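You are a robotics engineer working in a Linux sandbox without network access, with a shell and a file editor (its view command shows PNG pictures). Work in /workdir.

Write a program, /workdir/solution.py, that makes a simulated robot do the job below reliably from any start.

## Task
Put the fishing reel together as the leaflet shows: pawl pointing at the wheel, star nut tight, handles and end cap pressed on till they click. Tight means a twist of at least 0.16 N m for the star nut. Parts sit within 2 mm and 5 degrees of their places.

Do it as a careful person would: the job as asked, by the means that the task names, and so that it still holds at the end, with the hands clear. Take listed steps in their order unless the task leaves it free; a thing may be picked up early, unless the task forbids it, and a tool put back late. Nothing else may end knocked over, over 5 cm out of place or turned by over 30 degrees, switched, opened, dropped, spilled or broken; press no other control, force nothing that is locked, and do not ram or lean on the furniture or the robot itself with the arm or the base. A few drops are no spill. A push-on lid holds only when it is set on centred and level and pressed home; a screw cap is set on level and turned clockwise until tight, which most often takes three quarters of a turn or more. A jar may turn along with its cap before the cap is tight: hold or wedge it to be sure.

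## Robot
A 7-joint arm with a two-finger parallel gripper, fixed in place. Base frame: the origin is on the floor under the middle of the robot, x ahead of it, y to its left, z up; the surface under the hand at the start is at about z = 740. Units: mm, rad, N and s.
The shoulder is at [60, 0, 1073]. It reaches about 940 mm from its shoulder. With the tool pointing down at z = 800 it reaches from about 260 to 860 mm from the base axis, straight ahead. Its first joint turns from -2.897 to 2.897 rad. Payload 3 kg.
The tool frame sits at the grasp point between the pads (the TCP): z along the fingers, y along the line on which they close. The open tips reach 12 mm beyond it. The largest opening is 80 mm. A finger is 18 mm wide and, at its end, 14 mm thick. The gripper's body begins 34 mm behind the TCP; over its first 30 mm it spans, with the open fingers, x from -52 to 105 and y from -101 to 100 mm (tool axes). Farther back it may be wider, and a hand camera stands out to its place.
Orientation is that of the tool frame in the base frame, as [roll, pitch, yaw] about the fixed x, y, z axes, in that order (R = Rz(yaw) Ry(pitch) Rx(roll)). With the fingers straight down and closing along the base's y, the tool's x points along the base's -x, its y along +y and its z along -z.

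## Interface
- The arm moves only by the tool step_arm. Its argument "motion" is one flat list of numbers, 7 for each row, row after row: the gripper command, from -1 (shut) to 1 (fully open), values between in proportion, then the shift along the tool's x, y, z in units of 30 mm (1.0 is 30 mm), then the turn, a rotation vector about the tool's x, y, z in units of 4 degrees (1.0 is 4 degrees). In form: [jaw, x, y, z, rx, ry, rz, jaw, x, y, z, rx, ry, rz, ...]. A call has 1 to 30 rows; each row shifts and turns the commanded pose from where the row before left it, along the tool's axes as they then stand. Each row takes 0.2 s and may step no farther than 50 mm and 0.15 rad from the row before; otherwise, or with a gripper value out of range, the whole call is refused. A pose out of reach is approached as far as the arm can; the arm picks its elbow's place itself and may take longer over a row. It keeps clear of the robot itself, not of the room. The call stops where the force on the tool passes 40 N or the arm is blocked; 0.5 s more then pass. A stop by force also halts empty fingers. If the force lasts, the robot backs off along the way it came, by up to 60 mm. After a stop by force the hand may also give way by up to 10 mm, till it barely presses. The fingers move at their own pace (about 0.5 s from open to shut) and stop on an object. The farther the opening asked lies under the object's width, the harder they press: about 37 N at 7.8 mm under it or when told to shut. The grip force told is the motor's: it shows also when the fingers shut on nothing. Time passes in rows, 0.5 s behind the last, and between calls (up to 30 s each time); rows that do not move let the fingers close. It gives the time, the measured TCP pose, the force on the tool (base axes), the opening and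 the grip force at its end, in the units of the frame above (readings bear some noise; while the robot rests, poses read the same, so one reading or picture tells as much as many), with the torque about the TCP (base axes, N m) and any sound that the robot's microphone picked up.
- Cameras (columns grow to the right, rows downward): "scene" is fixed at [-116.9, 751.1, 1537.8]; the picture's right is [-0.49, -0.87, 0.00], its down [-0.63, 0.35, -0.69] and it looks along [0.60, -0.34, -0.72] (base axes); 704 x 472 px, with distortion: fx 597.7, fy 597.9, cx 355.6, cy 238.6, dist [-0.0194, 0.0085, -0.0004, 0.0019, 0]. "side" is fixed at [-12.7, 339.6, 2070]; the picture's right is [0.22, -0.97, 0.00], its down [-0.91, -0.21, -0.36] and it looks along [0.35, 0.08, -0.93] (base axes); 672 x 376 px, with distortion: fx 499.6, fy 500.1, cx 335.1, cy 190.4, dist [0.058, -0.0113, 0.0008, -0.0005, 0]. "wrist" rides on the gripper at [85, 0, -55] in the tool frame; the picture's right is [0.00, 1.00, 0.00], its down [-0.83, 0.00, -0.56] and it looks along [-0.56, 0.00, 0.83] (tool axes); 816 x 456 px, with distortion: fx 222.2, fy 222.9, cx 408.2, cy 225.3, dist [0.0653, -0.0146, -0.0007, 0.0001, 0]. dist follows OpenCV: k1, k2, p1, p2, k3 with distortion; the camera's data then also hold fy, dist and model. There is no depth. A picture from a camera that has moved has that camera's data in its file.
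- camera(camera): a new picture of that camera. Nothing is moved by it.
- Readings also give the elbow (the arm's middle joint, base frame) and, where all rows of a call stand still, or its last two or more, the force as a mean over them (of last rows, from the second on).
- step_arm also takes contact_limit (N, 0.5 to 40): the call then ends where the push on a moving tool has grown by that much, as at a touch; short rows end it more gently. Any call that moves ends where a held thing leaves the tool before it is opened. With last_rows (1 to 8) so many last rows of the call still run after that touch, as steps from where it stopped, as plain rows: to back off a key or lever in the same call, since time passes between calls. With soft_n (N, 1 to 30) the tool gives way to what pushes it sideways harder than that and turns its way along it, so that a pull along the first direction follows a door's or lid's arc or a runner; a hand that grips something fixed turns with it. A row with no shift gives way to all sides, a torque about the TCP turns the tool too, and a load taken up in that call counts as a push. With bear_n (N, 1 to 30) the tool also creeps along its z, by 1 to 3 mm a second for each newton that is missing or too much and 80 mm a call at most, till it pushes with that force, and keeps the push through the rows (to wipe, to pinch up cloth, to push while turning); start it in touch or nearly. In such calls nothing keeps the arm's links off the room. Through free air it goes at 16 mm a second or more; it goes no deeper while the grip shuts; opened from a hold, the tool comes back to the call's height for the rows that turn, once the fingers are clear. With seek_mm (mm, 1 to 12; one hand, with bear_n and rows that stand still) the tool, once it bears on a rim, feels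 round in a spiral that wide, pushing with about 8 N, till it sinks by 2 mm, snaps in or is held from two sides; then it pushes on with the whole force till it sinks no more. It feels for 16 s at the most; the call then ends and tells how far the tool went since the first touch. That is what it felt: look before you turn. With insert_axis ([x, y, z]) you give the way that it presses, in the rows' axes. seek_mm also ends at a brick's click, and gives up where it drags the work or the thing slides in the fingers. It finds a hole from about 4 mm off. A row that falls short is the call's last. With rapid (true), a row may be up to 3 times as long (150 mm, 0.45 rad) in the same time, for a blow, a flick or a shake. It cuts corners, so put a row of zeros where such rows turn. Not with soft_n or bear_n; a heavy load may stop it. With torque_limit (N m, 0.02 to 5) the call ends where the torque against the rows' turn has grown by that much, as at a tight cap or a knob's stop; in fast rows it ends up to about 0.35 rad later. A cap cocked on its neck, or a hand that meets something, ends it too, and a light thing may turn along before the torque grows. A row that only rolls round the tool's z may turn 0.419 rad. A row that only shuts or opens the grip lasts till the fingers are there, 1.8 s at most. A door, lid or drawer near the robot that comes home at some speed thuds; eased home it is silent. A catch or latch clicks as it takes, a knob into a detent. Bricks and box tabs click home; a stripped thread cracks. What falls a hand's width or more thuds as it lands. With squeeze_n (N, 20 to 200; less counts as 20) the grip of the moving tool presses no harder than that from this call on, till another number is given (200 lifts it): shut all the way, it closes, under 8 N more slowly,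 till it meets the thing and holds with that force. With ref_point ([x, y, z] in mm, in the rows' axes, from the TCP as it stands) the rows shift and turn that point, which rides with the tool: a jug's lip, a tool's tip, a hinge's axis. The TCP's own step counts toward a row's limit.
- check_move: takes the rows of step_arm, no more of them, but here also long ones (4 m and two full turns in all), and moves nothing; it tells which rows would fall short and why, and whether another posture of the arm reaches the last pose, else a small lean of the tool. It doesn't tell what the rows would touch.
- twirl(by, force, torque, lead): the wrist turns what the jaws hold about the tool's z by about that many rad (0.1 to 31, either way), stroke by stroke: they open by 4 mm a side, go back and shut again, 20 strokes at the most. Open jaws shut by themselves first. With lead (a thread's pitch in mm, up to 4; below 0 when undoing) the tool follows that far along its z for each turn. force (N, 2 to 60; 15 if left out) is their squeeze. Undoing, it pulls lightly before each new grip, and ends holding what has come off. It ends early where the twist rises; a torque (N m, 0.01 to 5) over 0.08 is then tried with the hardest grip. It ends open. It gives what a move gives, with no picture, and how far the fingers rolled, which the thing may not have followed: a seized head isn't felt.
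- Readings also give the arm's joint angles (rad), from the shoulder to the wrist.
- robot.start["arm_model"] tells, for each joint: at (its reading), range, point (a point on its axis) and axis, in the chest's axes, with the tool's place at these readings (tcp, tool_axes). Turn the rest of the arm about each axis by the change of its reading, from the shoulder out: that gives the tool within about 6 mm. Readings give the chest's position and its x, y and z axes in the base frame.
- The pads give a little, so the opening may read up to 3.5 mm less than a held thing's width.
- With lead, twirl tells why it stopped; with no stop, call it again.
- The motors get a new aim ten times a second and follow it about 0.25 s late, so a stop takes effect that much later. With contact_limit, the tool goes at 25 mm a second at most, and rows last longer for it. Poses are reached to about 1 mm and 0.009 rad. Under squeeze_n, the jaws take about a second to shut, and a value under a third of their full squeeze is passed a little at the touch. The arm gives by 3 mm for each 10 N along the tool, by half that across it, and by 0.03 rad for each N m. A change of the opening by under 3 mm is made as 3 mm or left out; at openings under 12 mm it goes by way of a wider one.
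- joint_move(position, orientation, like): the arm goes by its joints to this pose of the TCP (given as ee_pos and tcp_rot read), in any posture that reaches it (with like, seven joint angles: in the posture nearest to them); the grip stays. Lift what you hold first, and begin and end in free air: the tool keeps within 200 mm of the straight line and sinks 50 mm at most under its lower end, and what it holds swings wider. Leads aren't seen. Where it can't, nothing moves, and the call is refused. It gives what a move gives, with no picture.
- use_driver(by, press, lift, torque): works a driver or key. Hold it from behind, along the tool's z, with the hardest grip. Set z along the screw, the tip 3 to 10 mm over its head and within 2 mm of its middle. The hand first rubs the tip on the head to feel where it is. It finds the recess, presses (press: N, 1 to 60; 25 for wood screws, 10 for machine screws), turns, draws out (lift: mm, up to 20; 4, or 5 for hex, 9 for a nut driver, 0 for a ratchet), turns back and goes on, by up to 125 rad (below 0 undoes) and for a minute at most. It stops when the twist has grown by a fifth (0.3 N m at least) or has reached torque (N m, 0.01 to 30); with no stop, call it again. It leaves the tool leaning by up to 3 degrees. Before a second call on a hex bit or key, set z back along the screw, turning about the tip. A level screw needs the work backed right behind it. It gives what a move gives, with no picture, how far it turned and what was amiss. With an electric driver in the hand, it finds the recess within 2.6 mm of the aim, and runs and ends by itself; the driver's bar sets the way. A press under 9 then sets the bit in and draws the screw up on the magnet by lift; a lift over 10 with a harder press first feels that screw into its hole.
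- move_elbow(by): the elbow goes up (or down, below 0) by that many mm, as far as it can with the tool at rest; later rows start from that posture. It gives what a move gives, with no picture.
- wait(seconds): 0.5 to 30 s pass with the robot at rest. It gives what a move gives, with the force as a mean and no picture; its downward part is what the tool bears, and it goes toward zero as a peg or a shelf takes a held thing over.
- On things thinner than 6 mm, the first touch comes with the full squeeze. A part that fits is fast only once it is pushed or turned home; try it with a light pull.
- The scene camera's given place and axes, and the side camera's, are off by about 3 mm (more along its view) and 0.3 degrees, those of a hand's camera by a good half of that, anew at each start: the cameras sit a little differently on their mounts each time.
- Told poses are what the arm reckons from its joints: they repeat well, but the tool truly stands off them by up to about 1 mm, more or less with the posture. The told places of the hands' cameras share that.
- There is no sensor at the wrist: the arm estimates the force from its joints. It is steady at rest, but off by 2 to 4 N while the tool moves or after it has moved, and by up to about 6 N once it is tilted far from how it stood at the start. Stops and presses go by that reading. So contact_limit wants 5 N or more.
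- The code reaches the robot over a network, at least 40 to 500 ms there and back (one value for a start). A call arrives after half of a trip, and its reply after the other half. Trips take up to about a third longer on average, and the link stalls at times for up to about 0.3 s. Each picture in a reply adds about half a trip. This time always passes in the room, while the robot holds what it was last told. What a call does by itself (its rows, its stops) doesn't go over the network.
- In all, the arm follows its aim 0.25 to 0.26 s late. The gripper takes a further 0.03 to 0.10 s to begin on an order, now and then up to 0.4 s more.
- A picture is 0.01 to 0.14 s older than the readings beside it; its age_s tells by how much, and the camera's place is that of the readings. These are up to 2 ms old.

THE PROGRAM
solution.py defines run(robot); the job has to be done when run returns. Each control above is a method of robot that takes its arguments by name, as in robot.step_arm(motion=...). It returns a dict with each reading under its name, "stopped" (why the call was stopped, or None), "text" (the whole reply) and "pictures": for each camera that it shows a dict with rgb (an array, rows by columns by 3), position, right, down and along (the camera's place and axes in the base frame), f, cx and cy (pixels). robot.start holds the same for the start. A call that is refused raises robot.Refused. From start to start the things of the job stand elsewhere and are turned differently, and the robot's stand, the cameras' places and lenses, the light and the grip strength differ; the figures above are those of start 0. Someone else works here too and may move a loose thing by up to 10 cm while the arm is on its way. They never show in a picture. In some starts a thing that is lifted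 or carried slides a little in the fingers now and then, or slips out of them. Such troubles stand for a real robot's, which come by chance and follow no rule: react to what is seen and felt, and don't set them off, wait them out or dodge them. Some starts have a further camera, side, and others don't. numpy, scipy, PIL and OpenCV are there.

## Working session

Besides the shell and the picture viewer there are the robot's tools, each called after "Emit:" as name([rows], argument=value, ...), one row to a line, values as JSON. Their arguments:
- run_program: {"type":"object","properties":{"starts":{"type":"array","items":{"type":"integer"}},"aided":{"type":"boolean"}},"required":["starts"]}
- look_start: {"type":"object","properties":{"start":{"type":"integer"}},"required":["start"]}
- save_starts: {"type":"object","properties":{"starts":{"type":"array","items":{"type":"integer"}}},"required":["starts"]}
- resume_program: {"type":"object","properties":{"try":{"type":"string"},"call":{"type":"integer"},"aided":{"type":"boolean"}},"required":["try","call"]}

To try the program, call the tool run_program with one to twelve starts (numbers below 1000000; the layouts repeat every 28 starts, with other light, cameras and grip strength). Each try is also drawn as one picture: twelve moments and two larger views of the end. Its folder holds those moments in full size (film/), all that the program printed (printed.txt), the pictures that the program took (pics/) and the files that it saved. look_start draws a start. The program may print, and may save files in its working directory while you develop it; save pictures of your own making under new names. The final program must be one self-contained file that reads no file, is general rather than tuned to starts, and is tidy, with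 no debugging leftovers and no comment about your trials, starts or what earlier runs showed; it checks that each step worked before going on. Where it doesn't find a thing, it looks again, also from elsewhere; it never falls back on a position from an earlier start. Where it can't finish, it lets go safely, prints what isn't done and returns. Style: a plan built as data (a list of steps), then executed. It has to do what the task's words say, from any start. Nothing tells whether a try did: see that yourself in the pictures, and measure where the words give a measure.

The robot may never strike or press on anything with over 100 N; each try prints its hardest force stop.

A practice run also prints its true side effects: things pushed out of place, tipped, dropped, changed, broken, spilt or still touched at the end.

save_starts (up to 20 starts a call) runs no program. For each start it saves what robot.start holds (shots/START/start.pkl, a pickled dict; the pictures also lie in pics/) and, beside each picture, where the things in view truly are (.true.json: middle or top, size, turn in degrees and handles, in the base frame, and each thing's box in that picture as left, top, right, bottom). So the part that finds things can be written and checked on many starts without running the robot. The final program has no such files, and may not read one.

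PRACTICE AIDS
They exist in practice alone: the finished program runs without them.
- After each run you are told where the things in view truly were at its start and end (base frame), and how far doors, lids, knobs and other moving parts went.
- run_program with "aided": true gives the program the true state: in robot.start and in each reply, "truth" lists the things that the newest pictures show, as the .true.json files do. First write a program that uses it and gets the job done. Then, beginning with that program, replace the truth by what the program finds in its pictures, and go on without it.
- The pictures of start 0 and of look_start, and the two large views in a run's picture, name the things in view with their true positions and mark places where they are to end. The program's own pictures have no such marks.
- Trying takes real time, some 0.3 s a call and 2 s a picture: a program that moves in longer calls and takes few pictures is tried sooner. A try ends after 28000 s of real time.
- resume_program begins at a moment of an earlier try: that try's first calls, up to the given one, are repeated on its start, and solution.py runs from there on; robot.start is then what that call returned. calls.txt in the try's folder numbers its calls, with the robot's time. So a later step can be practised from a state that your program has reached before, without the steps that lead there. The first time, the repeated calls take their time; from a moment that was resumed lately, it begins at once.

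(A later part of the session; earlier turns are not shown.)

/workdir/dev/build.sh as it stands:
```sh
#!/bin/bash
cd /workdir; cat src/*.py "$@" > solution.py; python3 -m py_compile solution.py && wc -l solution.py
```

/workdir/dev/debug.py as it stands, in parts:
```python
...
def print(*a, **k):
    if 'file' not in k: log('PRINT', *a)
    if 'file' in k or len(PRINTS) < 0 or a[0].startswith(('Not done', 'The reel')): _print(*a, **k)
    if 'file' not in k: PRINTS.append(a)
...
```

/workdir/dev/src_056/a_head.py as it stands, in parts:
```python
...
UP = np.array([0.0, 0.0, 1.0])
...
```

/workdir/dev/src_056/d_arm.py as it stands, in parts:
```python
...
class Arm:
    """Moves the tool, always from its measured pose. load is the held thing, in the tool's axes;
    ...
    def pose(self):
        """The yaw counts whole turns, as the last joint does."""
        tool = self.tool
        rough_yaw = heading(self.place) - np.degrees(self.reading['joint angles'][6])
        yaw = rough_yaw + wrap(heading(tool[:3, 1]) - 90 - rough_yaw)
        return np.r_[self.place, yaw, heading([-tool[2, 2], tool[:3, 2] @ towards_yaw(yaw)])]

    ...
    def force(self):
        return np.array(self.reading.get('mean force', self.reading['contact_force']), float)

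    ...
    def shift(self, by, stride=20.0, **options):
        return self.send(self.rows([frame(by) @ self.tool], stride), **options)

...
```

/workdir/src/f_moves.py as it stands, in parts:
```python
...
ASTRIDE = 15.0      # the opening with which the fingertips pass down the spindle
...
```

Emit:
run_program(starts=[215,216,217,218,219,220,221,222,223,224,225,226])

```text
start 215: the program ran to its end; ended at 924 s after 470 calls; force stops 1, the hardest at 100 N; side effects: none; picture: runs/062_start215/film.png
truly, at the start (base frame, mm): toothed click wheel middle [423.0, 573.0, 745.0], turned -63.0 degrees; ball bearing middle [389.0, 728.0, 759.0], turned -45.0 degrees; wooden spool middle [720.0, 357.0, 763.0], turned -28.0 degrees; ball bearing middle [460.0, 658.0, 759.0], turned -45.0 degrees; leather drag washer middle [424.0, 693.0, 757.0], turned -45.0 degrees; black drag collar middle [257.0, 464.0, 744.0], turned -160.0 degrees; red pawl middle [369.0, 451.0, 746.0], turned 70.0 degrees; star nut middle [329.0, 594.0, 746.0], turned -75.0 degrees; brass end cap middle [432.0, 257.0, 749.0], turned -142.0 degrees; cream handle middle [612.0, 235.0, 751.0], turned -72.0 degrees; cream handle middle [635.0, 162.0, 751.0], turned -68.0 degrees
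truly, at the end (base frame, mm): toothed click wheel middle [552.0, 509.0, 785.0], turned -116.0 degrees; ball bearing middle [552.0, 509.0, 794.0], turned -51.0 degrees; wooden spool middle [552.0, 509.0, 818.0], turned -46.0 degrees; ball bearing middle [552.0, 510.0, 838.0], turned -72.0 degrees; leather drag washer middle [551.0, 509.0, 844.0], turned -56.0 degrees; black drag collar middle [551.0, 509.0, 851.0], turned -171.0 degrees; red pawl middle [576.0, 484.0, 782.0], turned -44.0 degrees; star nut middle [552.0, 509.0, 863.0], turned -79.0 degrees; brass end cap middle [552.0, 509.0, 880.0], turned -135.0 degrees; cream handle middle [514.0, 548.0, 839.0], turned -132.0 degrees; cream handle middle [590.0, 471.0, 840.0], turned -72.0 degrees
handle on the right pin: the handle slipped out of the fingers
The reel is put together.

start 216: the program ran to its end; ended at 789 s after 474 calls; force stops 0; side effects: none; picture: runs/062_start216/film.png
truly, at the start (base frame, mm): toothed click wheel middle [329.0, 514.0, 745.0], turned 25.0 degrees; ball bearing middle [389.0, 728.0, 759.0], turned -45.0 degrees; wooden spool middle [726.0, 417.0, 763.0], turned 48.0 degrees; ball bearing middle [460.0, 658.0, 759.0], turned -45.0 degrees; leather drag washer middle [424.0, 693.0, 757.0], turned -45.0 degrees; black drag collar middle [489.0, 708.0, 744.0], turned -26.0 degrees; red pawl middle [358.0, 420.0, 746.0], turned -59.0 degrees; star nut middle [175.0, 629.0, 746.0], turned 175.0 degrees; brass end cap middle [427.0, 370.0, 749.0], turned -158.0 degrees; cream handle middle [537.0, 342.0, 751.0], turned -161.0 degrees; cream handle middle [575.0, 271.0, 751.0], turned -68.0 degrees
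truly, at the end (base frame, mm): toothed click wheel middle [552.0, 509.0, 785.0], turned 15.0 degrees; ball bearing middle [551.0, 510.0, 839.0], turned -52.0 degrees; wooden spool middle [552.0, 509.0, 818.0], turned 135.0 degrees; ball bearing middle [552.0, 509.0, 794.0], turned -55.0 degrees; leather drag washer middle [551.0, 509.0, 845.0], turned -54.0 degrees; black drag collar middle [551.0, 509.0, 851.0], turned -30.0 degrees; red pawl middle [576.0, 484.0, 782.0], turned -47.0 degrees; star nut middle [552.0, 509.0, 863.0], turned 170.0 degrees; brass end cap middle [552.0, 509.0, 880.0], turned -149.0 degrees; cream handle middle [590.0, 471.0, 840.0], turned -99.0 degrees; cream handle middle [514.0, 547.0, 840.0], turned 171.0 degrees
The reel is put together.

start 217: the program ran to its end; ended at 833 s after 442 calls; force stops 0; side effects: none; picture: runs/062_start217/film.png
truly, at the start (base frame, mm): toothed click wheel middle [295.0, 583.0, 745.0], turned 164.0 degrees; ball bearing middle [318.0, 799.0, 759.0], turned -45.0 degrees; wooden spool middle [710.0, 396.0, 763.0], turned -35.0 degrees; ball bearing middle [389.0, 728.0, 759.0], turned -45.0 degrees; leather drag washer middle [355.0, 768.0, 757.0], turned -51.0 degrees; black drag collar middle [276.0, 670.0, 744.0], turned -125.0 degrees; red pawl middle [265.0, 489.0, 746.0], turned -180.0 degrees; star nut middle [127.0, 790.0, 746.0], turned 104.0 degrees; brass end cap middle [464.0, 428.0, 749.0], turned 130.0 degrees; cream handle middle [481.0, 364.0, 751.0], turned 50.0 degrees; cream handle middle [630.0, 269.0, 751.0], turned -70.0 degrees
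truly, at the end (base frame, mm): toothed click wheel middle [481.0, 579.0, 785.0], turned 138.0 degrees; ball bearing middle [481.0, 580.0, 839.0], turned -70.0 degrees; wooden spool middle [481.0, 580.0, 818.0], turned -46.0 degrees; ball bearing middle [481.0, 580.0, 794.0], turned -54.0 degrees; leather drag washer middle [481.0, 580.0, 845.0], turned -61.0 degrees; black drag collar middle [480.0, 580.0, 851.0], turned -136.0 degrees; red pawl middle [505.0, 555.0, 782.0], turned -46.0 degrees; star nut middle [481.0, 580.0, 862.0], turned 54.0 degrees; brass end cap middle [481.0, 580.0, 880.0], turned 131.0 degrees; cream handle middle [519.0, 541.0, 840.0], turned -81.0 degrees; cream handle middle [444.0, 619.0, 840.0], turned 164.0 degrees
spool on the spindle: the spool slipped out of the fingers
The reel is put together.

start 218: the program ran to its end; ended at 809 s after 433 calls; force stops 0; side effects: none; picture: runs/062_start218/film.png
truly, at the start (base frame, mm): toothed click wheel middle [533.0, 104.0, 745.0], turned -62.0 degrees; ball bearing middle [690.0, 240.0, 759.0], turned -90.0 degrees; wooden spool middle [771.0, -357.0, 763.0], turned 96.0 degrees; ball bearing middle [690.0, 148.0, 758.0], turned -94.0 degrees; leather drag washer middle [698.0, 195.0, 757.0], turned -100.0 degrees; black drag collar middle [445.0, 194.0, 744.0], turned -69.0 degrees; red pawl middle [607.0, 161.0, 746.0], turned 133.0 degrees; star nut middle [494.0, 262.0, 746.0], turned -111.0 degrees; brass end cap middle [457.0, -165.0, 749.0], turned 65.0 degrees; cream handle middle [557.0, -157.0, 751.0], turned -81.0 degrees; cream handle middle [428.0, -243.0, 751.0], turned 175.0 degrees
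truly, at the end (base frame, mm): toothed click wheel middle [650.0, -30.0, 785.0], turned -121.0 degrees; ball bearing middle [650.0, -31.0, 794.0], turned -121.0 degrees; wooden spool middle [650.0, -31.0, 818.0], turned 89.0 degrees; ball bearing middle [650.0, -30.0, 839.0], turned -174.0 degrees; leather drag washer middle [650.0, -29.0, 845.0], turned 170.0 degrees; black drag collar middle [650.0, -30.0, 851.0], turned -84.0 degrees; red pawl middle [650.0, -65.0, 782.0], turned -90.0 degrees; star nut middle [650.0, -30.0, 862.0], turned -120.0 degrees; brass end cap middle [650.0, -30.0, 880.0], turned 76.0 degrees; cream handle middle [649.0, -84.0, 841.0], turned -145.0 degrees; cream handle middle [651.0, 24.0, 839.0], turned 120.0 degrees; reel leaflet middle [868.0, -35.0, 873.0], turned -94.0 degrees
The reel is put together.

start 219: the program ran to its end; ended at 836 s after 460 calls; force stops 0; side effects: none; picture: runs/062_start219/film.png
truly, at the start (base frame, mm): toothed click wheel middle [792.0, 26.0, 745.0], turned -129.0 degrees; ball bearing middle [740.0, 190.0, 759.0], turned -90.0 degrees; wooden spool middle [698.0, -315.0, 763.0], turned -63.0 degrees; ball bearing middle [740.0, 90.0, 759.0], turned -90.0 degrees; leather drag washer middle [740.0, 140.0, 757.0], turned -90.0 degrees; black drag collar middle [571.0, -102.0, 744.0], turned 75.0 degrees; red pawl middle [604.0, 94.0, 746.0], turned 111.0 degrees; star nut middle [643.0, 194.0, 746.0], turned 24.0 degrees; brass end cap middle [561.0, -262.0, 749.0], turned -123.0 degrees; cream handle middle [499.0, -288.0, 751.0], turned 7.0 degrees; cream handle middle [556.0, -443.0, 751.0], turned 12.0 degrees
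truly, at the end (base frame, mm): toothed click wheel middle [700.0, -80.0, 785.0], turned -115.0 degrees; ball bearing middle [700.0, -80.0, 794.0], turned -120.0 degrees; wooden spool middle [700.0, -80.0, 818.0], turned -90.0 degrees; ball bearing middle [700.0, -80.0, 839.0], turned -39.0 degrees; leather drag washer middle [700.0, -79.0, 845.0], turned -89.0 degrees; black drag collar middle [700.0, -80.0, 851.0], turned 53.0 degrees; red pawl middle [700.0, -114.0, 782.0], turned -89.0 degrees; star nut middle [700.0, -80.0, 863.0], turned 1.0 degrees; brass end cap middle [700.0, -80.0, 880.0], turned -118.0 degrees; cream handle middle [700.0, -26.0, 840.0], turned 94.0 degrees; cream handle middle [700.0, -134.0, 840.0], turned -144.0 degrees
The reel is put together.

start 220: the program ran to its end; ended at 768 s after 424 calls; force stops 0; side effects: none; picture: runs/062_start220/film.png
truly, at the start (base frame, mm): toothed click wheel middle [530.0, -358.0, 745.0], turned -96.0 degrees; ball bearing middle [658.0, -318.0, 759.0], turned -135.0 degrees; wooden spool middle [299.0, -682.0, 763.0], turned -9.0 degrees; ball bearing middle [587.0, -389.0, 759.0], turned -135.0 degrees; leather drag washer middle [631.0, -366.0, 757.0], turned -138.0 degrees; black drag collar middle [284.0, -325.0, 744.0], turned -141.0 degrees; red pawl middle [400.0, -317.0, 746.0], turned 118.0 degrees; star nut middle [520.0, -198.0, 746.0], turned -71.0 degrees; brass end cap middle [203.0, -364.0, 749.0], turned 126.0 degrees; cream handle middle [154.0, -448.0, 751.0], turned 96.0 degrees; cream handle middle [110.0, -581.0, 751.0], turned -11.0 degrees
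truly, at the end (base frame, mm): toothed click wheel middle [439.0, -481.0, 785.0], turned -105.0 degrees; ball bearing middle [439.0, -481.0, 794.0], turned -162.0 degrees; wooden spool middle [438.0, -481.0, 817.0], turned 46.0 degrees; ball bearing middle [439.0, -481.0, 839.0], turned -161.0 degrees; leather drag washer middle [439.0, -481.0, 845.0], turned -147.0 degrees; black drag collar middle [439.0, -480.0, 851.0], turned -146.0 degrees; red pawl middle [414.0, -505.0, 782.0], turned -136.0 degrees; star nut middle [439.0, -481.0, 863.0], turned -100.0 degrees; brass end cap middle [439.0, -481.0, 880.0], turned 137.0 degrees; cream handle middle [401.0, -520.0, 840.0], turned -159.0 degrees; cream handle middle [476.0, -442.0, 840.0], turned 58.0 degrees
The reel is put together.

start 221: the program ran to its end; ended at 762 s after 419 calls; force stops 0; side effects: none; picture: runs/062_start221/film.png
truly, at the start (base frame, mm): toothed click wheel middle [611.0, 124.0, 745.0], turned -95.0 degrees; ball bearing middle [690.0, 240.0, 759.0], turned -90.0 degrees; wooden spool middle [698.0, -227.0, 763.0], turned -175.0 degrees; ball bearing middle [690.0, 140.0, 759.0], turned -90.0 degrees; leather drag washer middle [690.0, 190.0, 757.0], turned -90.0 degrees; black drag collar middle [650.0, 341.0, 744.0], turned 88.0 degrees; red pawl middle [490.0, -15.0, 746.0], turned -68.0 degrees; star nut middle [369.0, 224.0, 746.0], turned -47.0 degrees; brass end cap middle [476.0, -138.0, 749.0], turned 139.0 degrees; cream handle middle [403.0, -134.0, 751.0], turned -40.0 degrees; cream handle middle [427.0, -275.0, 751.0], turned -170.0 degrees
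truly, at the end (base frame, mm): toothed click wheel middle [650.0, -30.0, 785.0], turned -105.0 degrees; ball bearing middle [650.0, -30.0, 794.0], turned -120.0 degrees; wooden spool middle [650.0, -31.0, 818.0], turned -91.0 degrees; ball bearing middle [650.0, -30.0, 839.0], turned -121.0 degrees; leather drag washer middle [650.0, -30.0, 845.0], turned -106.0 degrees; black drag collar middle [650.0, -30.0, 851.0], turned 74.0 degrees; red pawl middle [650.0, -65.0, 782.0], turned -89.0 degrees; star nut middle [650.0, -30.0, 863.0], turned -60.0 degrees; brass end cap middle [650.0, -30.0, 880.0], turned 147.0 degrees; cream handle middle [651.0, 23.0, 840.0], turned 121.0 degrees; cream handle middle [649.0, -85.0, 840.0], turned -124.0 degrees
The reel is put together.

start 222: the program ran to its end; ended at 767 s after 392 calls; force stops 0; side effects: none; picture: runs/062_start222/film.png
truly, at the start (base frame, mm): toothed click wheel middle [465.0, 531.0, 745.0], turned -79.0 degrees; ball bearing middle [424.0, 693.0, 759.0], turned -45.0 degrees; wooden spool middle [816.0, 270.0, 763.0], turned -15.0 degrees; ball bearing middle [495.0, 622.0, 759.0], turned -45.0 degrees; leather drag washer middle [462.0, 669.0, 756.0], turned -46.0 degrees; black drag collar middle [396.0, 477.0, 744.0], turned -149.0 degrees; red pawl middle [245.0, 520.0, 746.0], turned -137.0 degrees; star nut middle [339.0, 564.0, 746.0], turned -14.0 degrees; brass end cap middle [608.0, 267.0, 749.0], turned -26.0 degrees; cream handle middle [667.0, 340.0, 751.0], turned 132.0 degrees; cream handle middle [597.0, 129.0, 751.0], turned 138.0 degrees
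truly, at the end (base frame, mm): toothed click wheel middle [587.0, 474.0, 785.0], turned -165.0 degrees; ball bearing middle [587.0, 474.0, 838.0], turned -95.0 degrees; wooden spool middle [587.0, 474.0, 817.0], turned -46.0 degrees; ball bearing middle [587.0, 474.0, 794.0], turned -65.0 degrees; leather drag washer middle [587.0, 473.0, 844.0], turned -143.0 degrees; black drag collar middle [587.0, 474.0, 851.0], turned -155.0 degrees; red pawl middle [611.0, 449.0, 782.0], turned -46.0 degrees; star nut middle [587.0, 474.0, 863.0], turned -19.0 degrees; brass end cap middle [587.0, 474.0, 880.0], turned -25.0 degrees; cream handle middle [550.0, 513.0, 840.0], turned 161.0 degrees; cream handle middle [625.0, 435.0, 840.0], turned -81.0 degrees
The reel is put together.

start 223: the program ran to its end; ended at 794 s after 415 calls; force stops 0; side effects: none; picture: runs/062_start223/film.png
truly, at the start (base frame, mm): toothed click wheel middle [645.0, 200.0, 745.0], turned 18.0 degrees; ball bearing middle [740.0, 240.0, 759.0], turned -90.0 degrees; wooden spool middle [747.0, -220.0, 763.0], turned 58.0 degrees; ball bearing middle [740.0, 140.0, 759.0], turned -90.0 degrees; leather drag washer middle [740.0, 190.0, 757.0], turned -90.0 degrees; black drag collar middle [437.0, 178.0, 744.0], turned 38.0 degrees; red pawl middle [506.0, 68.0, 746.0], turned 111.0 degrees; star nut middle [646.0, 119.0, 746.0], turned 0.0 degrees; brass end cap middle [574.0, -88.0, 749.0], turned -52.0 degrees; cream handle middle [561.0, -232.0, 751.0], turned 12.0 degrees; cream handle middle [493.0, -254.0, 751.0], turned -177.0 degrees
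truly, at the end (base frame, mm): toothed click wheel middle [700.0, -30.0, 785.0], turned -14.0 degrees; ball bearing middle [701.0, -30.0, 839.0], turned -122.0 degrees; wooden spool middle [700.0, -30.0, 817.0], turned 90.0 degrees; ball bearing middle [700.0, -30.0, 794.0], turned -90.0 degrees; leather drag washer middle [700.0, -30.0, 845.0], turned -106.0 degrees; black drag collar middle [700.0, -30.0, 851.0], turned 22.0 degrees; red pawl middle [700.0, -64.0, 782.0], turned -90.0 degrees; star nut middle [700.0, -30.0, 863.0], turned 51.0 degrees; brass end cap middle [700.0, -30.0, 880.0], turned -57.0 degrees; cream handle middle [700.0, -84.0, 840.0], turned -98.0 degrees; cream handle middle [700.0, 24.0, 840.0], turned 120.0 degrees
The reel is put together.

start 224: the program ran to its end; ended at 937 s after 496 calls; force stops 0; side effects: none; picture: runs/062_start224/film.png
truly, at the start (base frame, mm): toothed click wheel middle [344.0, 559.0, 745.0], turned 113.0 degrees; ball bearing middle [354.0, 764.0, 759.0], turned -45.0 degrees; wooden spool middle [682.0, 402.0, 763.0], turned -46.0 degrees; ball bearing middle [424.0, 693.0, 759.0], turned -45.0 degrees; leather drag washer middle [393.0, 733.0, 757.0], turned -39.0 degrees; black drag collar middle [328.0, 401.0, 744.0], turned -135.0 degrees; red pawl middle [312.0, 633.0, 746.0], turned -130.0 degrees; star nut middle [196.0, 414.0, 746.0], turned 111.0 degrees; brass end cap middle [496.0, 296.0, 749.0], turned -105.0 degrees; cream handle middle [615.0, 274.0, 751.0], turned 30.0 degrees; cream handle middle [453.0, 209.0, 751.0], turned 105.0 degrees
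truly, at the end (base frame, mm): toothed click wheel middle [516.0, 544.0, 785.0], turned 142.0 degrees; ball bearing middle [517.0, 545.0, 794.0], turned -70.0 degrees; wooden spool middle [517.0, 544.0, 818.0], turned -45.0 degrees; ball bearing middle [516.0, 545.0, 839.0], turned -72.0 degrees; leather drag washer middle [516.0, 545.0, 845.0], turned -54.0 degrees; black drag collar middle [516.0, 545.0, 851.0], turned -132.0 degrees; red pawl middle [541.0, 520.0, 782.0], turned -45.0 degrees; star nut middle [516.0, 544.0, 863.0], turned 110.0 degrees; brass end cap middle [516.0, 544.0, 880.0], turned -95.0 degrees; cream handle middle [479.0, 583.0, 840.0], turned 172.0 degrees; cream handle middle [555.0, 506.0, 840.0], turned -82.0 degrees
click wheel on the spindle: the click wheel slipped out of the fingers
star nut on the spindle: the star nut slipped out of the fingers
The reel is put together.

start 225: the program ran to its end; ended at 770 s after 366 calls; force stops 0; side effects: none; picture: runs/062_start225/film.png
truly, at the start (base frame, mm): toothed click wheel middle [569.0, 392.0, 745.0], turned -112.0 degrees; ball bearing middle [690.0, 490.0, 759.0], turned -90.0 degrees; wooden spool middle [725.0, -114.0, 763.0], turned 103.0 degrees; ball bearing middle [690.0, 390.0, 759.0], turned -90.0 degrees; leather drag washer middle [706.0, 441.0, 757.0], turned -90.0 degrees; black drag collar middle [482.0, 523.0, 744.0], turned 165.0 degrees; red pawl middle [498.0, 398.0, 746.0], turned -152.0 degrees; star nut middle [575.0, 467.0, 746.0], turned -7.0 degrees; brass end cap middle [555.0, 48.0, 749.0], turned 21.0 degrees; cream handle middle [474.0, 4.0, 751.0], turned 88.0 degrees; cream handle middle [422.0, 36.0, 751.0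], turned -161.0 degrees
truly, at the end (base frame, mm): toothed click wheel middle [650.0, 220.0, 785.0], turned -137.0 degrees; ball bearing middle [650.0, 220.0, 839.0], turned -98.0 degrees; wooden spool middle [650.0, 220.0, 818.0], turned 89.0 degrees; ball bearing middle [650.0, 220.0, 794.0], turned -100.0 degrees; leather drag washer middle [650.0, 220.0, 845.0], turned -99.0 degrees; black drag collar middle [650.0, 220.0, 851.0], turned 142.0 degrees; red pawl middle [650.0, 185.0, 782.0], turned -89.0 degrees; star nut middle [650.0, 220.0, 863.0], turned -40.0 degrees; brass end cap middle [650.0, 220.0, 880.0], turned 26.0 degrees; cream handle middle [651.0, 274.0, 840.0], turned 118.0 degrees; cream handle middle [650.0, 166.0, 840.0], turned -122.0 degrees
The reel is put together.

start 226: the program ran to its end; ended at 866 s after 446 calls; force stops 0; side effects: none; picture: runs/062_start226/film.png
truly, at the start (base frame, mm): toothed click wheel middle [421.0, 534.0, 745.0], turned 89.0 degrees; ball bearing middle [424.0, 693.0, 759.0], turned -45.0 degrees; wooden spool middle [774.0, 266.0, 763.0], turned 158.0 degrees; ball bearing middle [495.0, 622.0, 759.0], turned -45.0 degrees; leather drag washer middle [459.0, 664.0, 756.0], turned -54.0 degrees; black drag collar middle [346.0, 465.0, 744.0], turned -167.0 degrees; red pawl middle [517.0, 362.0, 746.0], turned 91.0 degrees; star nut middle [296.0, 533.0, 746.0], turned -22.0 degrees; brass end cap middle [415.0, 398.0, 749.0], turned -11.0 degrees; cream handle middle [460.0, 260.0, 751.0], turned 120.0 degrees; cream handle middle [559.0, 145.0, 751.0], turned 87.0 degrees
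truly, at the end (base frame, mm): toothed click wheel middle [587.0, 473.0, 785.0], turned 69.0 degrees; ball bearing middle [587.0, 474.0, 794.0], turned -100.0 degrees; wooden spool middle [587.0, 474.0, 818.0], turned 135.0 degrees; ball bearing middle [587.0, 474.0, 839.0], turned -78.0 degrees; leather drag washer middle [587.0, 474.0, 845.0], turned -52.0 degrees; black drag collar middle [587.0, 474.0, 851.0], turned 177.0 degrees; red pawl middle [612.0, 449.0, 782.0], turned -44.0 degrees; star nut middle [587.0, 474.0, 863.0], turned -20.0 degrees; brass end cap middle [587.0, 474.0, 880.0], turned -19.0 degrees; cream handle middle [549.0, 512.0, 840.0], turned 166.0 degrees; cream handle middle [626.0, 435.0, 840.0], turned -46.0 degrees
handle on the right pin: the handle slipped out of the fingers
The reel is put together.
```

```bash
cd /workdir && cp solution.py dev/solution_062.py && rm -rf dev/src_062 && cp -r src dev/src_062 && cat runs/062_start215/printed.txt; ls runs/062_start215 runs/062_start215/film; ls runs/062_start215/pics | wc -l; awk '$4=="camera"{n++; printf "%s(p%d,%ss) ", $1,n,$2} $4=="twirl"{printf "TWIRL(%s) ",$1}' runs/062_start215/calls.txt; head -3 runs/062_start215/calls.txt; cat dev/off.py
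```

```text
handle on the right pin: the handle slipped out of the fingers
The reel is put together.
runs/062_start215:
calls.txt
film
film.png
pics
printed.txt
solution.py

runs/062_start215/film:
00_0s.png
01_24s.png
02_68s.png
03_103s.png
04_152s.png
05_194s.png
06_271s.png
07_338s.png
08_467s.png
09_665s.png
10_868s.png
11_924s.png
148
2(p1,1.3s) 5(p2,3.6s) 8(p3,6.7s) 11(p4,9.3s) 14(p5,11.8s) 17(p6,18.9s) 20(p7,24.4s) 23(p8,44.6s) 34(p9,62.8s) 40(p10,80.9s) 43(p11,83.8s) 48(p12,96.1s) 51(p13,103.7s) 67(p14,134.5s) 79(p15,154.6s) 86(p16,164.2s) 89(p17,167.1s) 93(p18,175.7s) 104(p19,194.3s) 109(p20,209.2s) 112(p21,212.2s) 137(p22,257.0s) 148(p23,274.5s) 153(p24,287.0s) 156(p25,289.8s) 160(p26,299.3s) 172(p27,318.8s) 177(p28,335.2s) 180(p29,338.0s) 216(p30,378.1s) 227(p31,396.4s) 234(p32,407.7s) 237(p33,410.6s) 241(p34,417.1s) 252(p35,434.7s) 260(p36,446.7s) 263(p37,449.6s) 267(p38,455.4s) 278(p39,473.4s) 282(p40,480.0s) 285(p41,483.3s) TWIRL(293) TWIRL(294) TWIRL(295) 297(p42,667.1s) 300(p43,671.8s) 314(p44,692.8s) 318(p45,698.7s) 322(p46,707.1s) 325(p47,714.1s) 337(p48,734.0s) 341(p49,741.1s) 350(p50,753.0s) 353(p51,755.7s) 357(p52,762.7s) 361(p53,767.2s) 372(p54,779.8s) 376(p55,784.6s) 379(p56,789.5s) 382(p57,793.0s) 385(p58,796.5s) 388(p59,804.5s) 400(p60,824.2s) 404(p61,831.6s) 411(p62,841.9s) 414(p63,844.8s) 428(p64,863.0s) 432(p65,868.0s) 435(p66,873.4s) 446(p67,891.7s) 450(p68,898.0s) 453(p69,901.4s) 466(p70,914.8s) 469(p71,919.2s) 1 1.1 s step_arm
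2 1.3 s camera
3 1.8 s check_move
from lib import *
class PicArm(Arm):
    """an arm that stands where a saved picture was taken"""
    def __init__(s): s.shoulder=np.array([60,0,1073.]); s.load=None; s.opening=80; s.snapped=False
    def at(s,f,width=80):
        s.pic=loadpic(f); T=toolof(s.pic); yaw=heading(T[:3,1])-90; j7=np.radians(wrap(heading(T[:3,3])-yaw+45)-45)
        s.reading={'ee_pos':T[:3,3],'tcp_rot':Rotation.from_matrix(T[:3,:3]).as_euler('xyz'),'gripper_width':width,'joint angles':[0]*6+[j7]}; s.opening=width
    def picture(s): return s.pic
    def can_follow(s,poses): return True
def offjob(run):
    F=sorted(glob.glob(f'/workdir/runs/{run}/pics/*_wrist.png'))
    j=Job.__new__(Job); j.arm=PicArm(); j.bench=Bench(); j.eye=Eye(j.arm,j.bench); j.planner=Planner(j.arm,j.bench); j.F=F
    def look(i,w=80):
        j.arm.at(F[i],w); v=j.eye.look(); v.p=j.arm.pic; return v
    j.lookat=look
    j.arm.at(F[1]); j.eye.calibrate()
    return j
def offsurvey(run):
    j=offjob(run); V=[j.lookat(i) for i in (3,4,5)]; mid=700*towards_yaw(heading(toolof(V[1].p)[:3,3])); j.eye.find_fixtures(V,mid); j.V=V; j.mid=mid
    return j
def built(j,n):
    b=j.bench
    for st in PLAN[:n]:
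        b.mount(st,Thing(st.part.shape,frame(b.seat(st),b.base.yaw+(st.facing or 0)))); b.seated(st)
```

View /workdir/runs/062_start215/film.png

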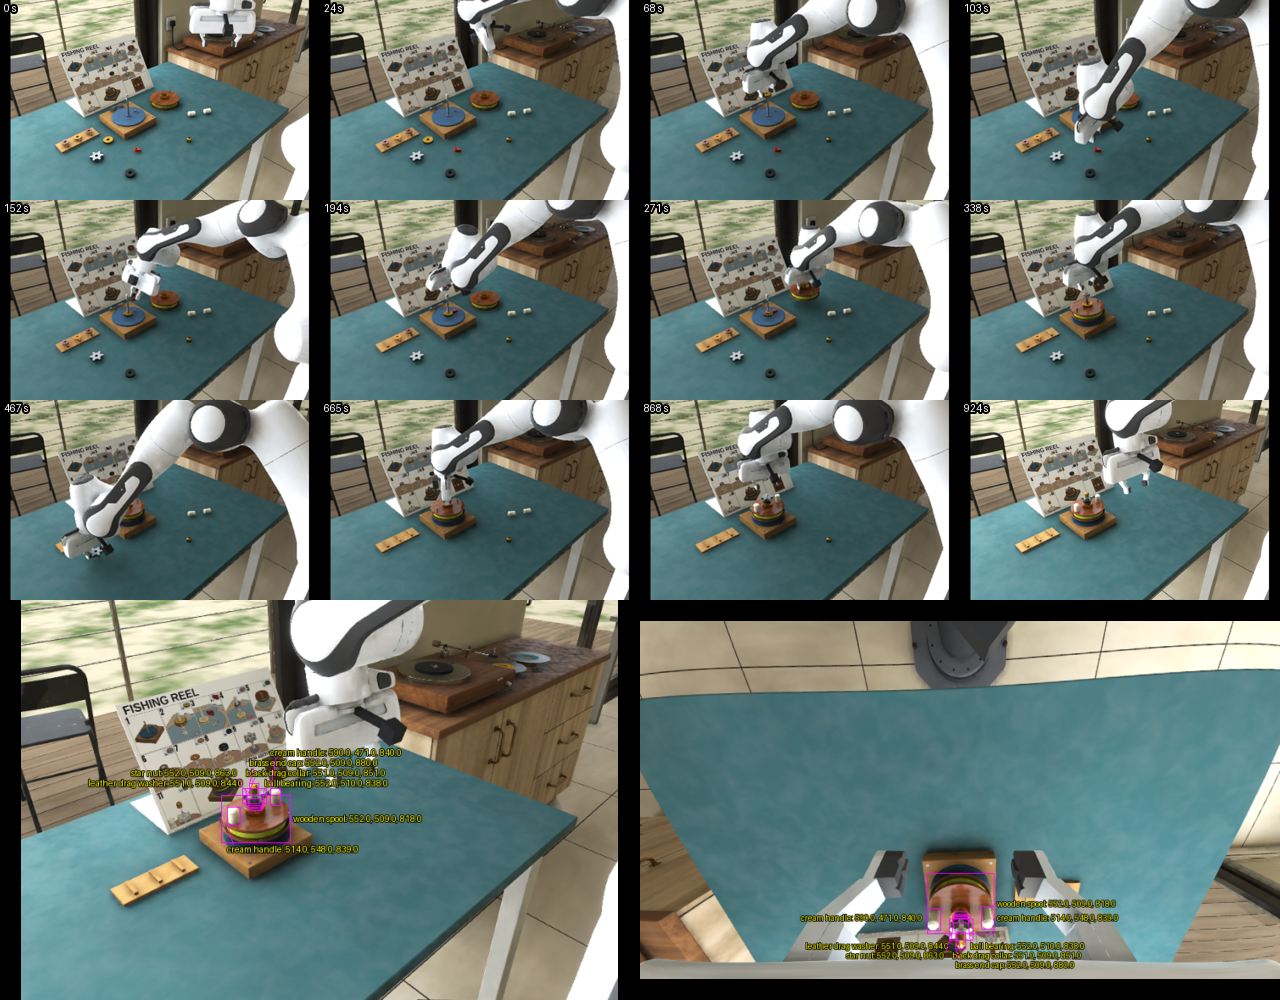

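```bash
cd /workdir && dev/build.sh dev/debug.py
```

```text
2081 solution.py
```

Emit:
run_program(starts=[215])

```text
start 215: the program ran to its end; ended at 916 s after 466 calls; force stops 1, the hardest at 40 N; side effects: none; picture: runs/063_start215/film.png
truly, at the start (base frame, mm): toothed click wheel middle [423.0, 573.0, 745.0], turned -63.0 degrees; ball bearing middle [389.0, 728.0, 759.0], turned -45.0 degrees; wooden spool middle [720.0, 357.0, 763.0], turned -28.0 degrees; ball bearing middle [460.0, 658.0, 759.0], turned -45.0 degrees; leather drag washer middle [424.0, 693.0, 757.0], turned -45.0 degrees; black drag collar middle [257.0, 464.0, 744.0], turned -160.0 degrees; red pawl middle [369.0, 451.0, 746.0], turned 70.0 degrees; star nut middle [329.0, 594.0, 746.0], turned -75.0 degrees; brass end cap middle [432.0, 257.0, 749.0], turned -142.0 degrees; cream handle middle [612.0, 235.0, 751.0], turned -72.0 degrees; cream handle middle [635.0, 162.0, 751.0], turned -68.0 degrees
truly, at the end (base frame, mm): toothed click wheel middle [551.0, 509.0, 785.0], turned -114.0 degrees; ball bearing middle [552.0, 509.0, 794.0], turned -54.0 degrees; wooden spool middle [552.0, 509.0, 817.0], turned -44.0 degrees; ball bearing middle [552.0, 509.0, 838.0], turned -90.0 degrees; leather drag washer middle [552.0, 509.0, 844.0], turned -56.0 degrees; black drag collar middle [551.0, 509.0, 851.0], turned -171.0 degrees; red pawl middle [577.0, 484.0, 782.0], turned -45.0 degrees; star nut middle [552.0, 509.0, 863.0], turned -80.0 degrees; brass end cap middle [552.0, 509.0, 880.0], turned -131.0 degrees; cream handle middle [591.0, 472.0, 840.0], turned -82.0 degrees; cream handle middle [513.0, 546.0, 840.0], turned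 168.0 degrees
The reel is put together.
clock 916.1 real 783 cpu 53
```

```bash
cd /workdir && grep -B12 -A6 "passed its" runs/063_start215/log.txt | cut -c1-200; echo; sed -n 322,400p runs/062_start215/calls.txt | awk '{printf "%s:%s:%s ", $1,$2,substr($4,1,4)}'
```

```text
215 p31 369s   plan pressing [551.4 509.1 855.   50.    0. ] 
221 p31 381s    step_ [551.9 509.5 867.9] F [-4.7 -7.2 21.9] w 15.3   
222 p31 382s    step_ [552.  509.4 866.2] F [-4.9 -7.  21.8] w 15.3   
223 p31 383s    step_ [551.9 509.1 864.1] F [-5.3 -7.2 21.7] w 15.3   
224 p31 384s    step_ [551.7 509.3 862.2] F [-5.7 -7.5 21.4] w 15.3   
225 p31 385s    step_ [551.9 509.1 860. ] F [-5.1 -7.4 21.2] w 15.3   
226 p31 386s    step_ [551.7 509.2 858. ] F [-5.7 -7.6 21. ] w 15.3   
227 p31 387s    step_ [552.  509.2 856.1] F [-5.5 -7.6 21.2] w 15.3   
228 p31 388s    step_ [551.8 509.2 854.9] F [-6.  -7.6 21.4] w 15.3   
229 p31 389s    step_ [551.9 509.3 853.8] F [-6.5 -8.6 23.3] w 15.3   
230 p31 390s    step_ [551.9 509.3 853.8] F [ -8.  -10.2  28.3] w 15.3   
231 p31 391s    step_ [551.9 509.3 853.8] F [ -9.3 -11.7  32.2] w 15.3   
232 p31 392s    step_ [551.5 509.2 854. ] F [ 0.8  0.3 -1.1] w 15.3 stopped in row 3: the force on the tool passed its limit at 40 N (the readings are from after the stop)  
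232 p31 392s   pressed -1.2
232 p31 392s STEP 5 washer on the spindle
233 p31 392s   plan grasp [423.6 693.8 764.9  60.   20. ] (True,)
236 p32 398s   measure washer 1 0.74 [424.6 693.1 757. ] lean 0
237 p32 398s   plan grasp [424.6 693.1 765.   60.   20. ] (True,)
243 p32 411s   took w 28.2

322:707.1:came 323:709.0:chec 324:713.8:step 325:714.1:came 326:715.2:chec 327:717.2:step 328:719.4:step 329:721.2:step 330:723.1:step 331:724.7:step 332:725.7:step 333:727.5:step 334:727.9:chec 335:730.1:step 336:733.7:step 337:734.0:came 338:734.7:chec 339:738.7:step 340:740.9:step 341:741.1:came 342:742.6:step 343:743.6:step 344:744.6:step 345:745.6:step 346:746.6:step 347:747.5:step 348:750.7:step 349:752.7:step 350:753.0:came 351:754.2:step 352:755.4:step 353:755.7:came 354:756.3:chec 355:758.5:step 356:762.5:step 357:762.7:came 358:763.8:chec 359:765.8:step 360:766.9:step 361:767.2:came 362:767.7:chec 363:770.1:step 364:772.3:step 365:773.3:step 366:774.5:step 367:775.5:step 368:776.4:step 369:777.4:step 370:778.4:step 371:779.5:step 372:779.8:came 373:780.4:chec 374:782.4:step 375:784.3:step 376:784.6:came 377:785.7:chec 378:789.3:step 379:789.5:came 380:790.0:chec 381:792.8:step 382:793.0:came 383:793.5:chec 384:796.2:step 385:796.5:came 386:799.4:chec 387:804.2:step 388:804.5:came 389:805.2:chec 390:807.2:step 391:809.4:step 392:811.2:step 393:813.5:step 394:815.0:step 395:816.0:step 396:817.8:step 397:818.1:chec 398:820.4:step 399:824.0:step 400:824.2:came 
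```

```bash
cd /workdir && sed -n 180,322p runs/062_start215/calls.txt | awk '{printf "%s:%.1f:%s ", $1,$2-p,substr($4,1,2); p=$2}'; cat > solution.py <<'EOF'
def run(robot):
    s = robot.start
    print(s.get('ee_pos'), s.get('contact_force'), s.get('gripper_width'), s.get('stopped'))
    robot.wait(seconds=0.5)
EOF
```

```text
180:338.0:ca 181:0.6:ch 182:2.0:st 183:1.8:st 184:0.9:st 185:2.7:st 186:1.0:st 187:1.0:st 188:0.9:st 189:1.0:st 190:1.0:st 191:1.0:st 192:1.0:st 193:1.0:st 194:1.0:st 195:0.9:st 196:1.0:st 197:1.0:st 198:0.9:st 199:1.0:st 200:1.0:st 201:0.9:st 202:1.0:st 203:1.0:st 204:1.0:st 205:1.0:st 206:0.9:st 207:1.0:st 208:1.0:st 209:1.0:st 210:1.0:st 211:0.9:st 212:0.9:st 213:1.6:st 214:0.6:ch 215:3.3:st 216:0.3:ca 217:1.4:ch 218:2.0:st 219:2.2:st 220:1.8:st 221:1.6:st 222:1.5:st 223:1.7:st 224:0.4:ch 225:2.2:st 226:3.2:st 227:0.3:ca 228:1.4:st 229:1.0:st 230:0.9:st 231:1.0:st 232:3.2:st 233:3.6:st 234:0.2:ca 235:1.4:st 236:1.2:st 237:0.3:ca 238:0.9:ch 239:1.8:st 240:3.6:st 241:0.2:ca 242:0.8:ch 243:1.9:st 244:2.2:st 245:1.8:st 246:1.6:st 247:1.0:st 248:1.8:st 249:0.3:ch 250:2.2:st 251:3.7:st 252:0.3:ca 253:1.4:st 254:1.0:st 255:1.0:st 256:1.0:st 257:0.9:st 258:3.2:st 259:3.2:st 260:0.3:ca 261:1.4:st 262:1.2:st 263:0.3:ca 264:0.6:ch 265:1.8:st 266:3.2:st 267:0.2:ca 268:0.7:ch 269:2.1:st 270:2.1:st 271:1.8:st 272:2.0:st 273:1.5:st 274:1.7:st 275:0.4:ch 276:2.2:st 277:3.2:st 278:0.3:ca 279:1.2:st 280:3.2:st 281:1.9:st 282:0.3:ca 283:1.9:st 284:1.1:st 285:0.3:ca 286:2.5:st 287:1.6:st 288:1.3:st 289:1.2:st 290:1.0:st 291:0.9:st 292:1.0:st 293:53.8:tw 294:55.1:tw 295:63.8:tw 296:1.3:st 297:0.3:ca 298:0.9:ch 299:3.6:st 300:0.2:ca 301:0.7:ch 302:2.0:st 303:2.2:st 304:1.8:st 305:2.0:st 306:1.5:st 307:1.0:st 308:1.8:st 309:0.4:ch 310:2.2:st 311:1.2:st 312:0.3:ch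 313:3.6:st 314:0.3:ca 315:1.0:ch 316:2.4:st 317:2.2:st 318:0.3:ca 319:1.1:ch 320:4.8:st 321:2.2:st 322:0.3:ca 
```

Emit:
resume_program(try="runs/062_start215", call=313)

```text
start 215: the program ran to its end; ended at 694 s after 1 calls; force stops 1, the hardest at 100 N; side effects: none; picture: runs/064_start215/film.png
truly, at the start (base frame, mm): toothed click wheel middle [423.0, 573.0, 745.0], turned -63.0 degrees; ball bearing middle [389.0, 728.0, 759.0], turned -45.0 degrees; wooden spool middle [720.0, 357.0, 763.0], turned -28.0 degrees; ball bearing middle [460.0, 658.0, 759.0], turned -45.0 degrees; leather drag washer middle [424.0, 693.0, 757.0], turned -45.0 degrees; black drag collar middle [257.0, 464.0, 744.0], turned -160.0 degrees; red pawl middle [369.0, 451.0, 746.0], turned 70.0 degrees; star nut middle [329.0, 594.0, 746.0], turned -75.0 degrees; brass end cap middle [432.0, 257.0, 749.0], turned -142.0 degrees; cream handle middle [612.0, 235.0, 751.0], turned -72.0 degrees; cream handle middle [635.0, 162.0, 751.0], turned -68.0 degrees
truly, at the end (base frame, mm): toothed click wheel middle [552.0, 509.0, 785.0], turned -116.0 degrees; ball bearing middle [552.0, 509.0, 794.0], turned -51.0 degrees; wooden spool middle [552.0, 509.0, 817.0], turned -44.0 degrees; ball bearing middle [552.0, 509.0, 838.0], turned -71.0 degrees; leather drag washer middle [552.0, 509.0, 844.0], turned -55.0 degrees; black drag collar middle [552.0, 508.0, 850.0], turned -170.0 degrees; red pawl middle [576.0, 484.0, 782.0], turned -44.0 degrees; star nut middle [552.0, 509.0, 863.0], turned -79.0 degrees; brass end cap middle [432.0, 257.0, 749.0], turned -142.0 degrees; cream handle middle [677.0, 239.0, 751.0], turned -77.0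 degrees; cream handle middle [635.0, 162.0, 751.0], turned -68.0 degrees; reel leaflet middle [797.0, 635.0, 873.0], turned -44.0 degrees
[551.8, 509.1, 926.4] [0.1, -1.2, -1.9] 59.8 None
```

Emit:
resume_program(try="runs/062_start215", call=310)

```text
start 215: the program ran to its end; ended at 689 s after 1 calls; force stops 1, the hardest at 100 N; side effects: none; picture: runs/065_start215/film.png
truly, at the start (base frame, mm): toothed click wheel middle [423.0, 573.0, 745.0], turned -63.0 degrees; ball bearing middle [389.0, 728.0, 759.0], turned -45.0 degrees; wooden spool middle [720.0, 357.0, 763.0], turned -28.0 degrees; ball bearing middle [460.0, 658.0, 759.0], turned -45.0 degrees; leather drag washer middle [424.0, 693.0, 757.0], turned -45.0 degrees; black drag collar middle [257.0, 464.0, 744.0], turned -160.0 degrees; red pawl middle [369.0, 451.0, 746.0], turned 70.0 degrees; star nut middle [329.0, 594.0, 746.0], turned -75.0 degrees; brass end cap middle [432.0, 257.0, 749.0], turned -142.0 degrees; cream handle middle [612.0, 235.0, 751.0], turned -72.0 degrees; cream handle middle [635.0, 162.0, 751.0], turned -68.0 degrees
truly, at the end (base frame, mm): toothed click wheel middle [552.0, 509.0, 785.0], turned -116.0 degrees; ball bearing middle [552.0, 509.0, 794.0], turned -51.0 degrees; wooden spool middle [552.0, 509.0, 817.0], turned -44.0 degrees; ball bearing middle [552.0, 509.0, 838.0], turned -71.0 degrees; leather drag washer middle [552.0, 509.0, 844.0], turned -55.0 degrees; black drag collar middle [552.0, 508.0, 850.0], turned -170.0 degrees; red pawl middle [576.0, 484.0, 782.0], turned -44.0 degrees; star nut middle [552.0, 509.0, 863.0], turned -79.0 degrees; brass end cap middle [432.0, 257.0, 749.0], turned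 -142.0 degrees; cream handle middle [677.0, 239.0, 751.0], turned -77.0 degrees; cream handle middle [635.0, 162.0, 751.0], turned -68.0 degrees; reel leaflet middle [797.0, 635.0, 873.0], turned -44.0 degrees
[610.4, 241.9, 803.0] [-1.6, -0.3, 1.1] 10.5 None
```

Emit:
resume_program(try="runs/062_start215", call=212)

```text
start 215: the program ran to its end; ended at 374 s after 1 calls; force stops 1, the hardest at 100 N; side effects: rl bearing1 is still touched; picture: runs/066_start215/film.png
truly, at the start (base frame, mm): toothed click wheel middle [423.0, 573.0, 745.0], turned -63.0 degrees; ball bearing middle [389.0, 728.0, 759.0], turned -45.0 degrees; wooden spool middle [720.0, 357.0, 763.0], turned -28.0 degrees; ball bearing middle [460.0, 658.0, 759.0], turned -45.0 degrees; leather drag washer middle [424.0, 693.0, 757.0], turned -45.0 degrees; black drag collar middle [257.0, 464.0, 744.0], turned -160.0 degrees; red pawl middle [369.0, 451.0, 746.0], turned 70.0 degrees; star nut middle [329.0, 594.0, 746.0], turned -75.0 degrees; brass end cap middle [432.0, 257.0, 749.0], turned -142.0 degrees; cream handle middle [612.0, 235.0, 751.0], turned -72.0 degrees; cream handle middle [635.0, 162.0, 751.0], turned -68.0 degrees
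truly, at the end (base frame, mm): toothed click wheel middle [552.0, 509.0, 785.0], turned -116.0 degrees; ball bearing middle [552.0, 509.0, 794.0], turned -51.0 degrees; wooden spool middle [552.0, 509.0, 817.0], turned -44.0 degrees; ball bearing middle [552.0, 509.0, 838.0], turned -71.0 degrees; leather drag washer middle [424.0, 693.0, 757.0], turned -45.0 degrees; black drag collar middle [257.0, 464.0, 744.0], turned -160.0 degrees; red pawl middle [576.0, 484.0, 782.0], turned -44.0 degrees; star nut middle [329.0, 594.0, 746.0], turned -75.0 degrees; brass end cap middle [432.0, 257.0, 749.0], turned -142.0 degrees; cream handle middle [612.0, 235.0, 751.0], turned -72.0 degrees; cream handle middle [635.0, 162.0, 751.0], turned -68.0 degrees; reel leaflet middle [797.0, 635.0, 873.0], turned -44.0 degrees
[553.6, 511.0, 854.1] [-0.8, -1.6, 3.1] 14.6 stopped in row 1: the force on the tool passed its limit at 100 N (the readings are from after the stop); the commanded pose is now the measured one
```

```bash
cd /workdir && cat > dev/exp_press.py <<'EOF'

def run(robot):
    st = dict(robot.start); st.setdefault('arm_model', dict(point=[[60, 0, 0]])); st.setdefault('chest position', [0, 0, 1073]); robot.start = st
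    arm = Arm(robot); arm.opening = ASTRIDE
    print('start', arm.place, arm.width, st['contact_force'], np.round(arm.pose[3:], 1))
    for i in range(28):
        ok = arm.shift(-2 * UP); r = arm.reading
        print(186 + i, r['ee_pos'], r['contact_force'], r['wrist_torque'], r['gripper_width'], np.round(arm.pose[3:], 1), (r['stopped'] or '')[:70])
        if not ok or arm.force[2] > 45: break
EOF
dev/build.sh dev/exp_press.py
```

```text
1998 solution.py
```

Emit:
resume_program(try="runs/062_start215", call=185)

```text
start 215: the program ran to its end; ended at 374 s after 28 calls; force stops 0; side effects: rl bearing1 is still touched; picture: runs/067_start215/film.png
truly, at the start (base frame, mm): toothed click wheel middle [423.0, 573.0, 745.0], turned -63.0 degrees; ball bearing middle [389.0, 728.0, 759.0], turned -45.0 degrees; wooden spool middle [720.0, 357.0, 763.0], turned -28.0 degrees; ball bearing middle [460.0, 658.0, 759.0], turned -45.0 degrees; leather drag washer middle [424.0, 693.0, 757.0], turned -45.0 degrees; black drag collar middle [257.0, 464.0, 744.0], turned -160.0 degrees; red pawl middle [369.0, 451.0, 746.0], turned 70.0 degrees; star nut middle [329.0, 594.0, 746.0], turned -75.0 degrees; brass end cap middle [432.0, 257.0, 749.0], turned -142.0 degrees; cream handle middle [612.0, 235.0, 751.0], turned -72.0 degrees; cream handle middle [635.0, 162.0, 751.0], turned -68.0 degrees
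truly, at the end (base frame, mm): toothed click wheel middle [552.0, 509.0, 785.0], turned -116.0 degrees; ball bearing middle [552.0, 509.0, 794.0], turned -51.0 degrees; wooden spool middle [552.0, 509.0, 817.0], turned -44.0 degrees; ball bearing middle [552.0, 509.0, 838.0], turned -71.0 degrees; leather drag washer middle [424.0, 693.0, 757.0], turned -45.0 degrees; black drag collar middle [257.0, 464.0, 744.0], turned -160.0 degrees; red pawl middle [576.0, 484.0, 782.0], turned -44.0 degrees; star nut middle [329.0, 594.0, 746.0], turned -75.0 degrees; brass end cap middle [432.0, 257.0, 749.0], turned -142.0 degrees; cream handle middle [612.0, 235.0, 751.0], turned -72.0 degrees; cream handle middle [635.0, 162.0, 751.0], turned -68.0 degrees; reel leaflet middle [797.0, 635.0, 873.0], turned -44.0 degrees
start [551.8 508.8 890.7] 14.6 [0.4, -0.1, 0.1] [50.1  0.1]
186 [551.9, 508.6, 889.7] [1.1, -0.2, 1.9] [0.14, 0.19, 0.19] 14.6 [50.1  0.1] 
187 [551.9, 508.6, 889.7] [0.1, -1.5, 5.7] [0.13, 0.21, 0.21] 14.6 [50.1  0.2] 
188 [551.9, 508.6, 889.6] [-1.1, -2.9, 9.3] [0.1, 0.23, 0.21] 14.6 [50.1  0.2] 
189 [551.9, 508.6, 889.6] [-2.3, -3.9, 12.8] [0.05, 0.26, 0.18] 14.6 [50.1  0.2] 
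190 [551.9, 508.6, 889.6] [-3.3, -5.0, 16.3] [0.04, 0.31, 0.21] 14.6 [50.1  0.3] 
191 [551.9, 508.6, 889.6] [-4.6, -6.5, 19.8] [0.06, 0.28, 0.2] 14.6 [50.1  0.3] 
192 [551.9, 508.6, 889.4] [-4.9, -6.5, 20.8] [0.01, 0.29, 0.21] 14.6 [50.1  0.3] 
193 [551.9, 508.8, 886.9] [-5.1, -7.1, 21.3] [0.17, 0.28, 0.17] 14.6 [50.1  0.3] 
194 [552.0, 508.9, 885.8] [-5.3, -6.8, 20.9] [0.17, 0.21, 0.18] 14.6 [50.1  0.3] 
195 [551.8, 508.7, 883.4] [-6.0, -6.6, 21.1] [0.09, 0.24, 0.23] 14.6 [50.1  0.3] 
196 [551.9, 508.7, 881.3] [-6.2, -6.7, 21.0] [0.0, 0.2, 0.21] 14.6 [50.   0.3] 
197 [552.0, 508.6, 879.4] [-6.2, -6.7, 20.5] [-0.01, 0.22, 0.2] 14.6 [50.   0.3] 
198 [552.0, 508.7, 876.9] [-6.6, -7.1, 21.3] [-0.01, 0.1, 0.13] 14.6 [50.   0.3] 
199 [551.7, 508.6, 874.7] [-6.2, -7.3, 20.6] [0.01, 0.02, 0.08] 14.6 [50.   0.3] 
200 [551.9, 508.8, 873.4] [-6.6, -7.3, 21.3] [-0.02, 0.08, 0.07] 14.6 [50.   0.3] 
201 [551.8, 508.6, 870.9] [-6.5, -7.2, 20.9] [-0.08, 0.16, 0.08] 14.6 [50.   0.3] 
202 [552.0, 508.6, 869.2] [-6.0, -7.3, 21.2] [-0.09, 0.27, 0.07] 14.6 [50.   0.3] 
203 [551.8, 508.5, 866.5] [-6.3, -7.3, 21.0] [-0.08, 0.09, 0.01] 14.6 [50.   0.3] 
204 [551.9, 508.5, 865.4] [-5.9, -6.6, 20.3] [-0.16, 0.12, 0.04] 14.6 [50.   0.3] 
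205 [552.0, 508.5, 863.4] [-6.4, -6.4, 20.4] [-0.13, 0.12, 0.1] 14.6 [50.   0.3] 
206 [551.9, 508.6, 861.3] [-6.5, -5.7, 21.0] [-0.21, 0.12, 0.04] 14.6 [50.   0.3] 
207 [551.9, 508.5, 859.1] [-7.4, -8.7, 21.6] [-0.16, 0.18, 0.18] 14.6 [50.   0.2] 
208 [551.9, 508.6, 856.4] [-6.4, -6.0, 20.2] [-0.16, 0.21, 0.07] 14.6 [50.   0.3] 
209 [551.9, 508.6, 855.5] [-7.1, -8.4, 21.6] [-0.25, 0.15, 0.13] 14.6 [50.   0.2] 
210 [552.0, 508.6, 854.0] [-6.8, -6.7, 22.4] [-0.23, 0.06, 0.14] 14.6 [50.1  0.3] 
211 [552.1, 508.6, 854.0] [-8.4, -8.2, 26.5] [-0.25, 0.08, 0.14] 14.6 [50.   0.3] 
212 [552.1, 508.6, 853.9] [-9.3, -9.6, 30.1] [-0.27, 0.14, 0.14] 14.6 [50.   0.3] 
213 [552.1, 508.6, 853.9] [-10.4, -10.7, 33.8] [-0.29, 0.17, 0.13] 14.6 [50.   0.3]
```

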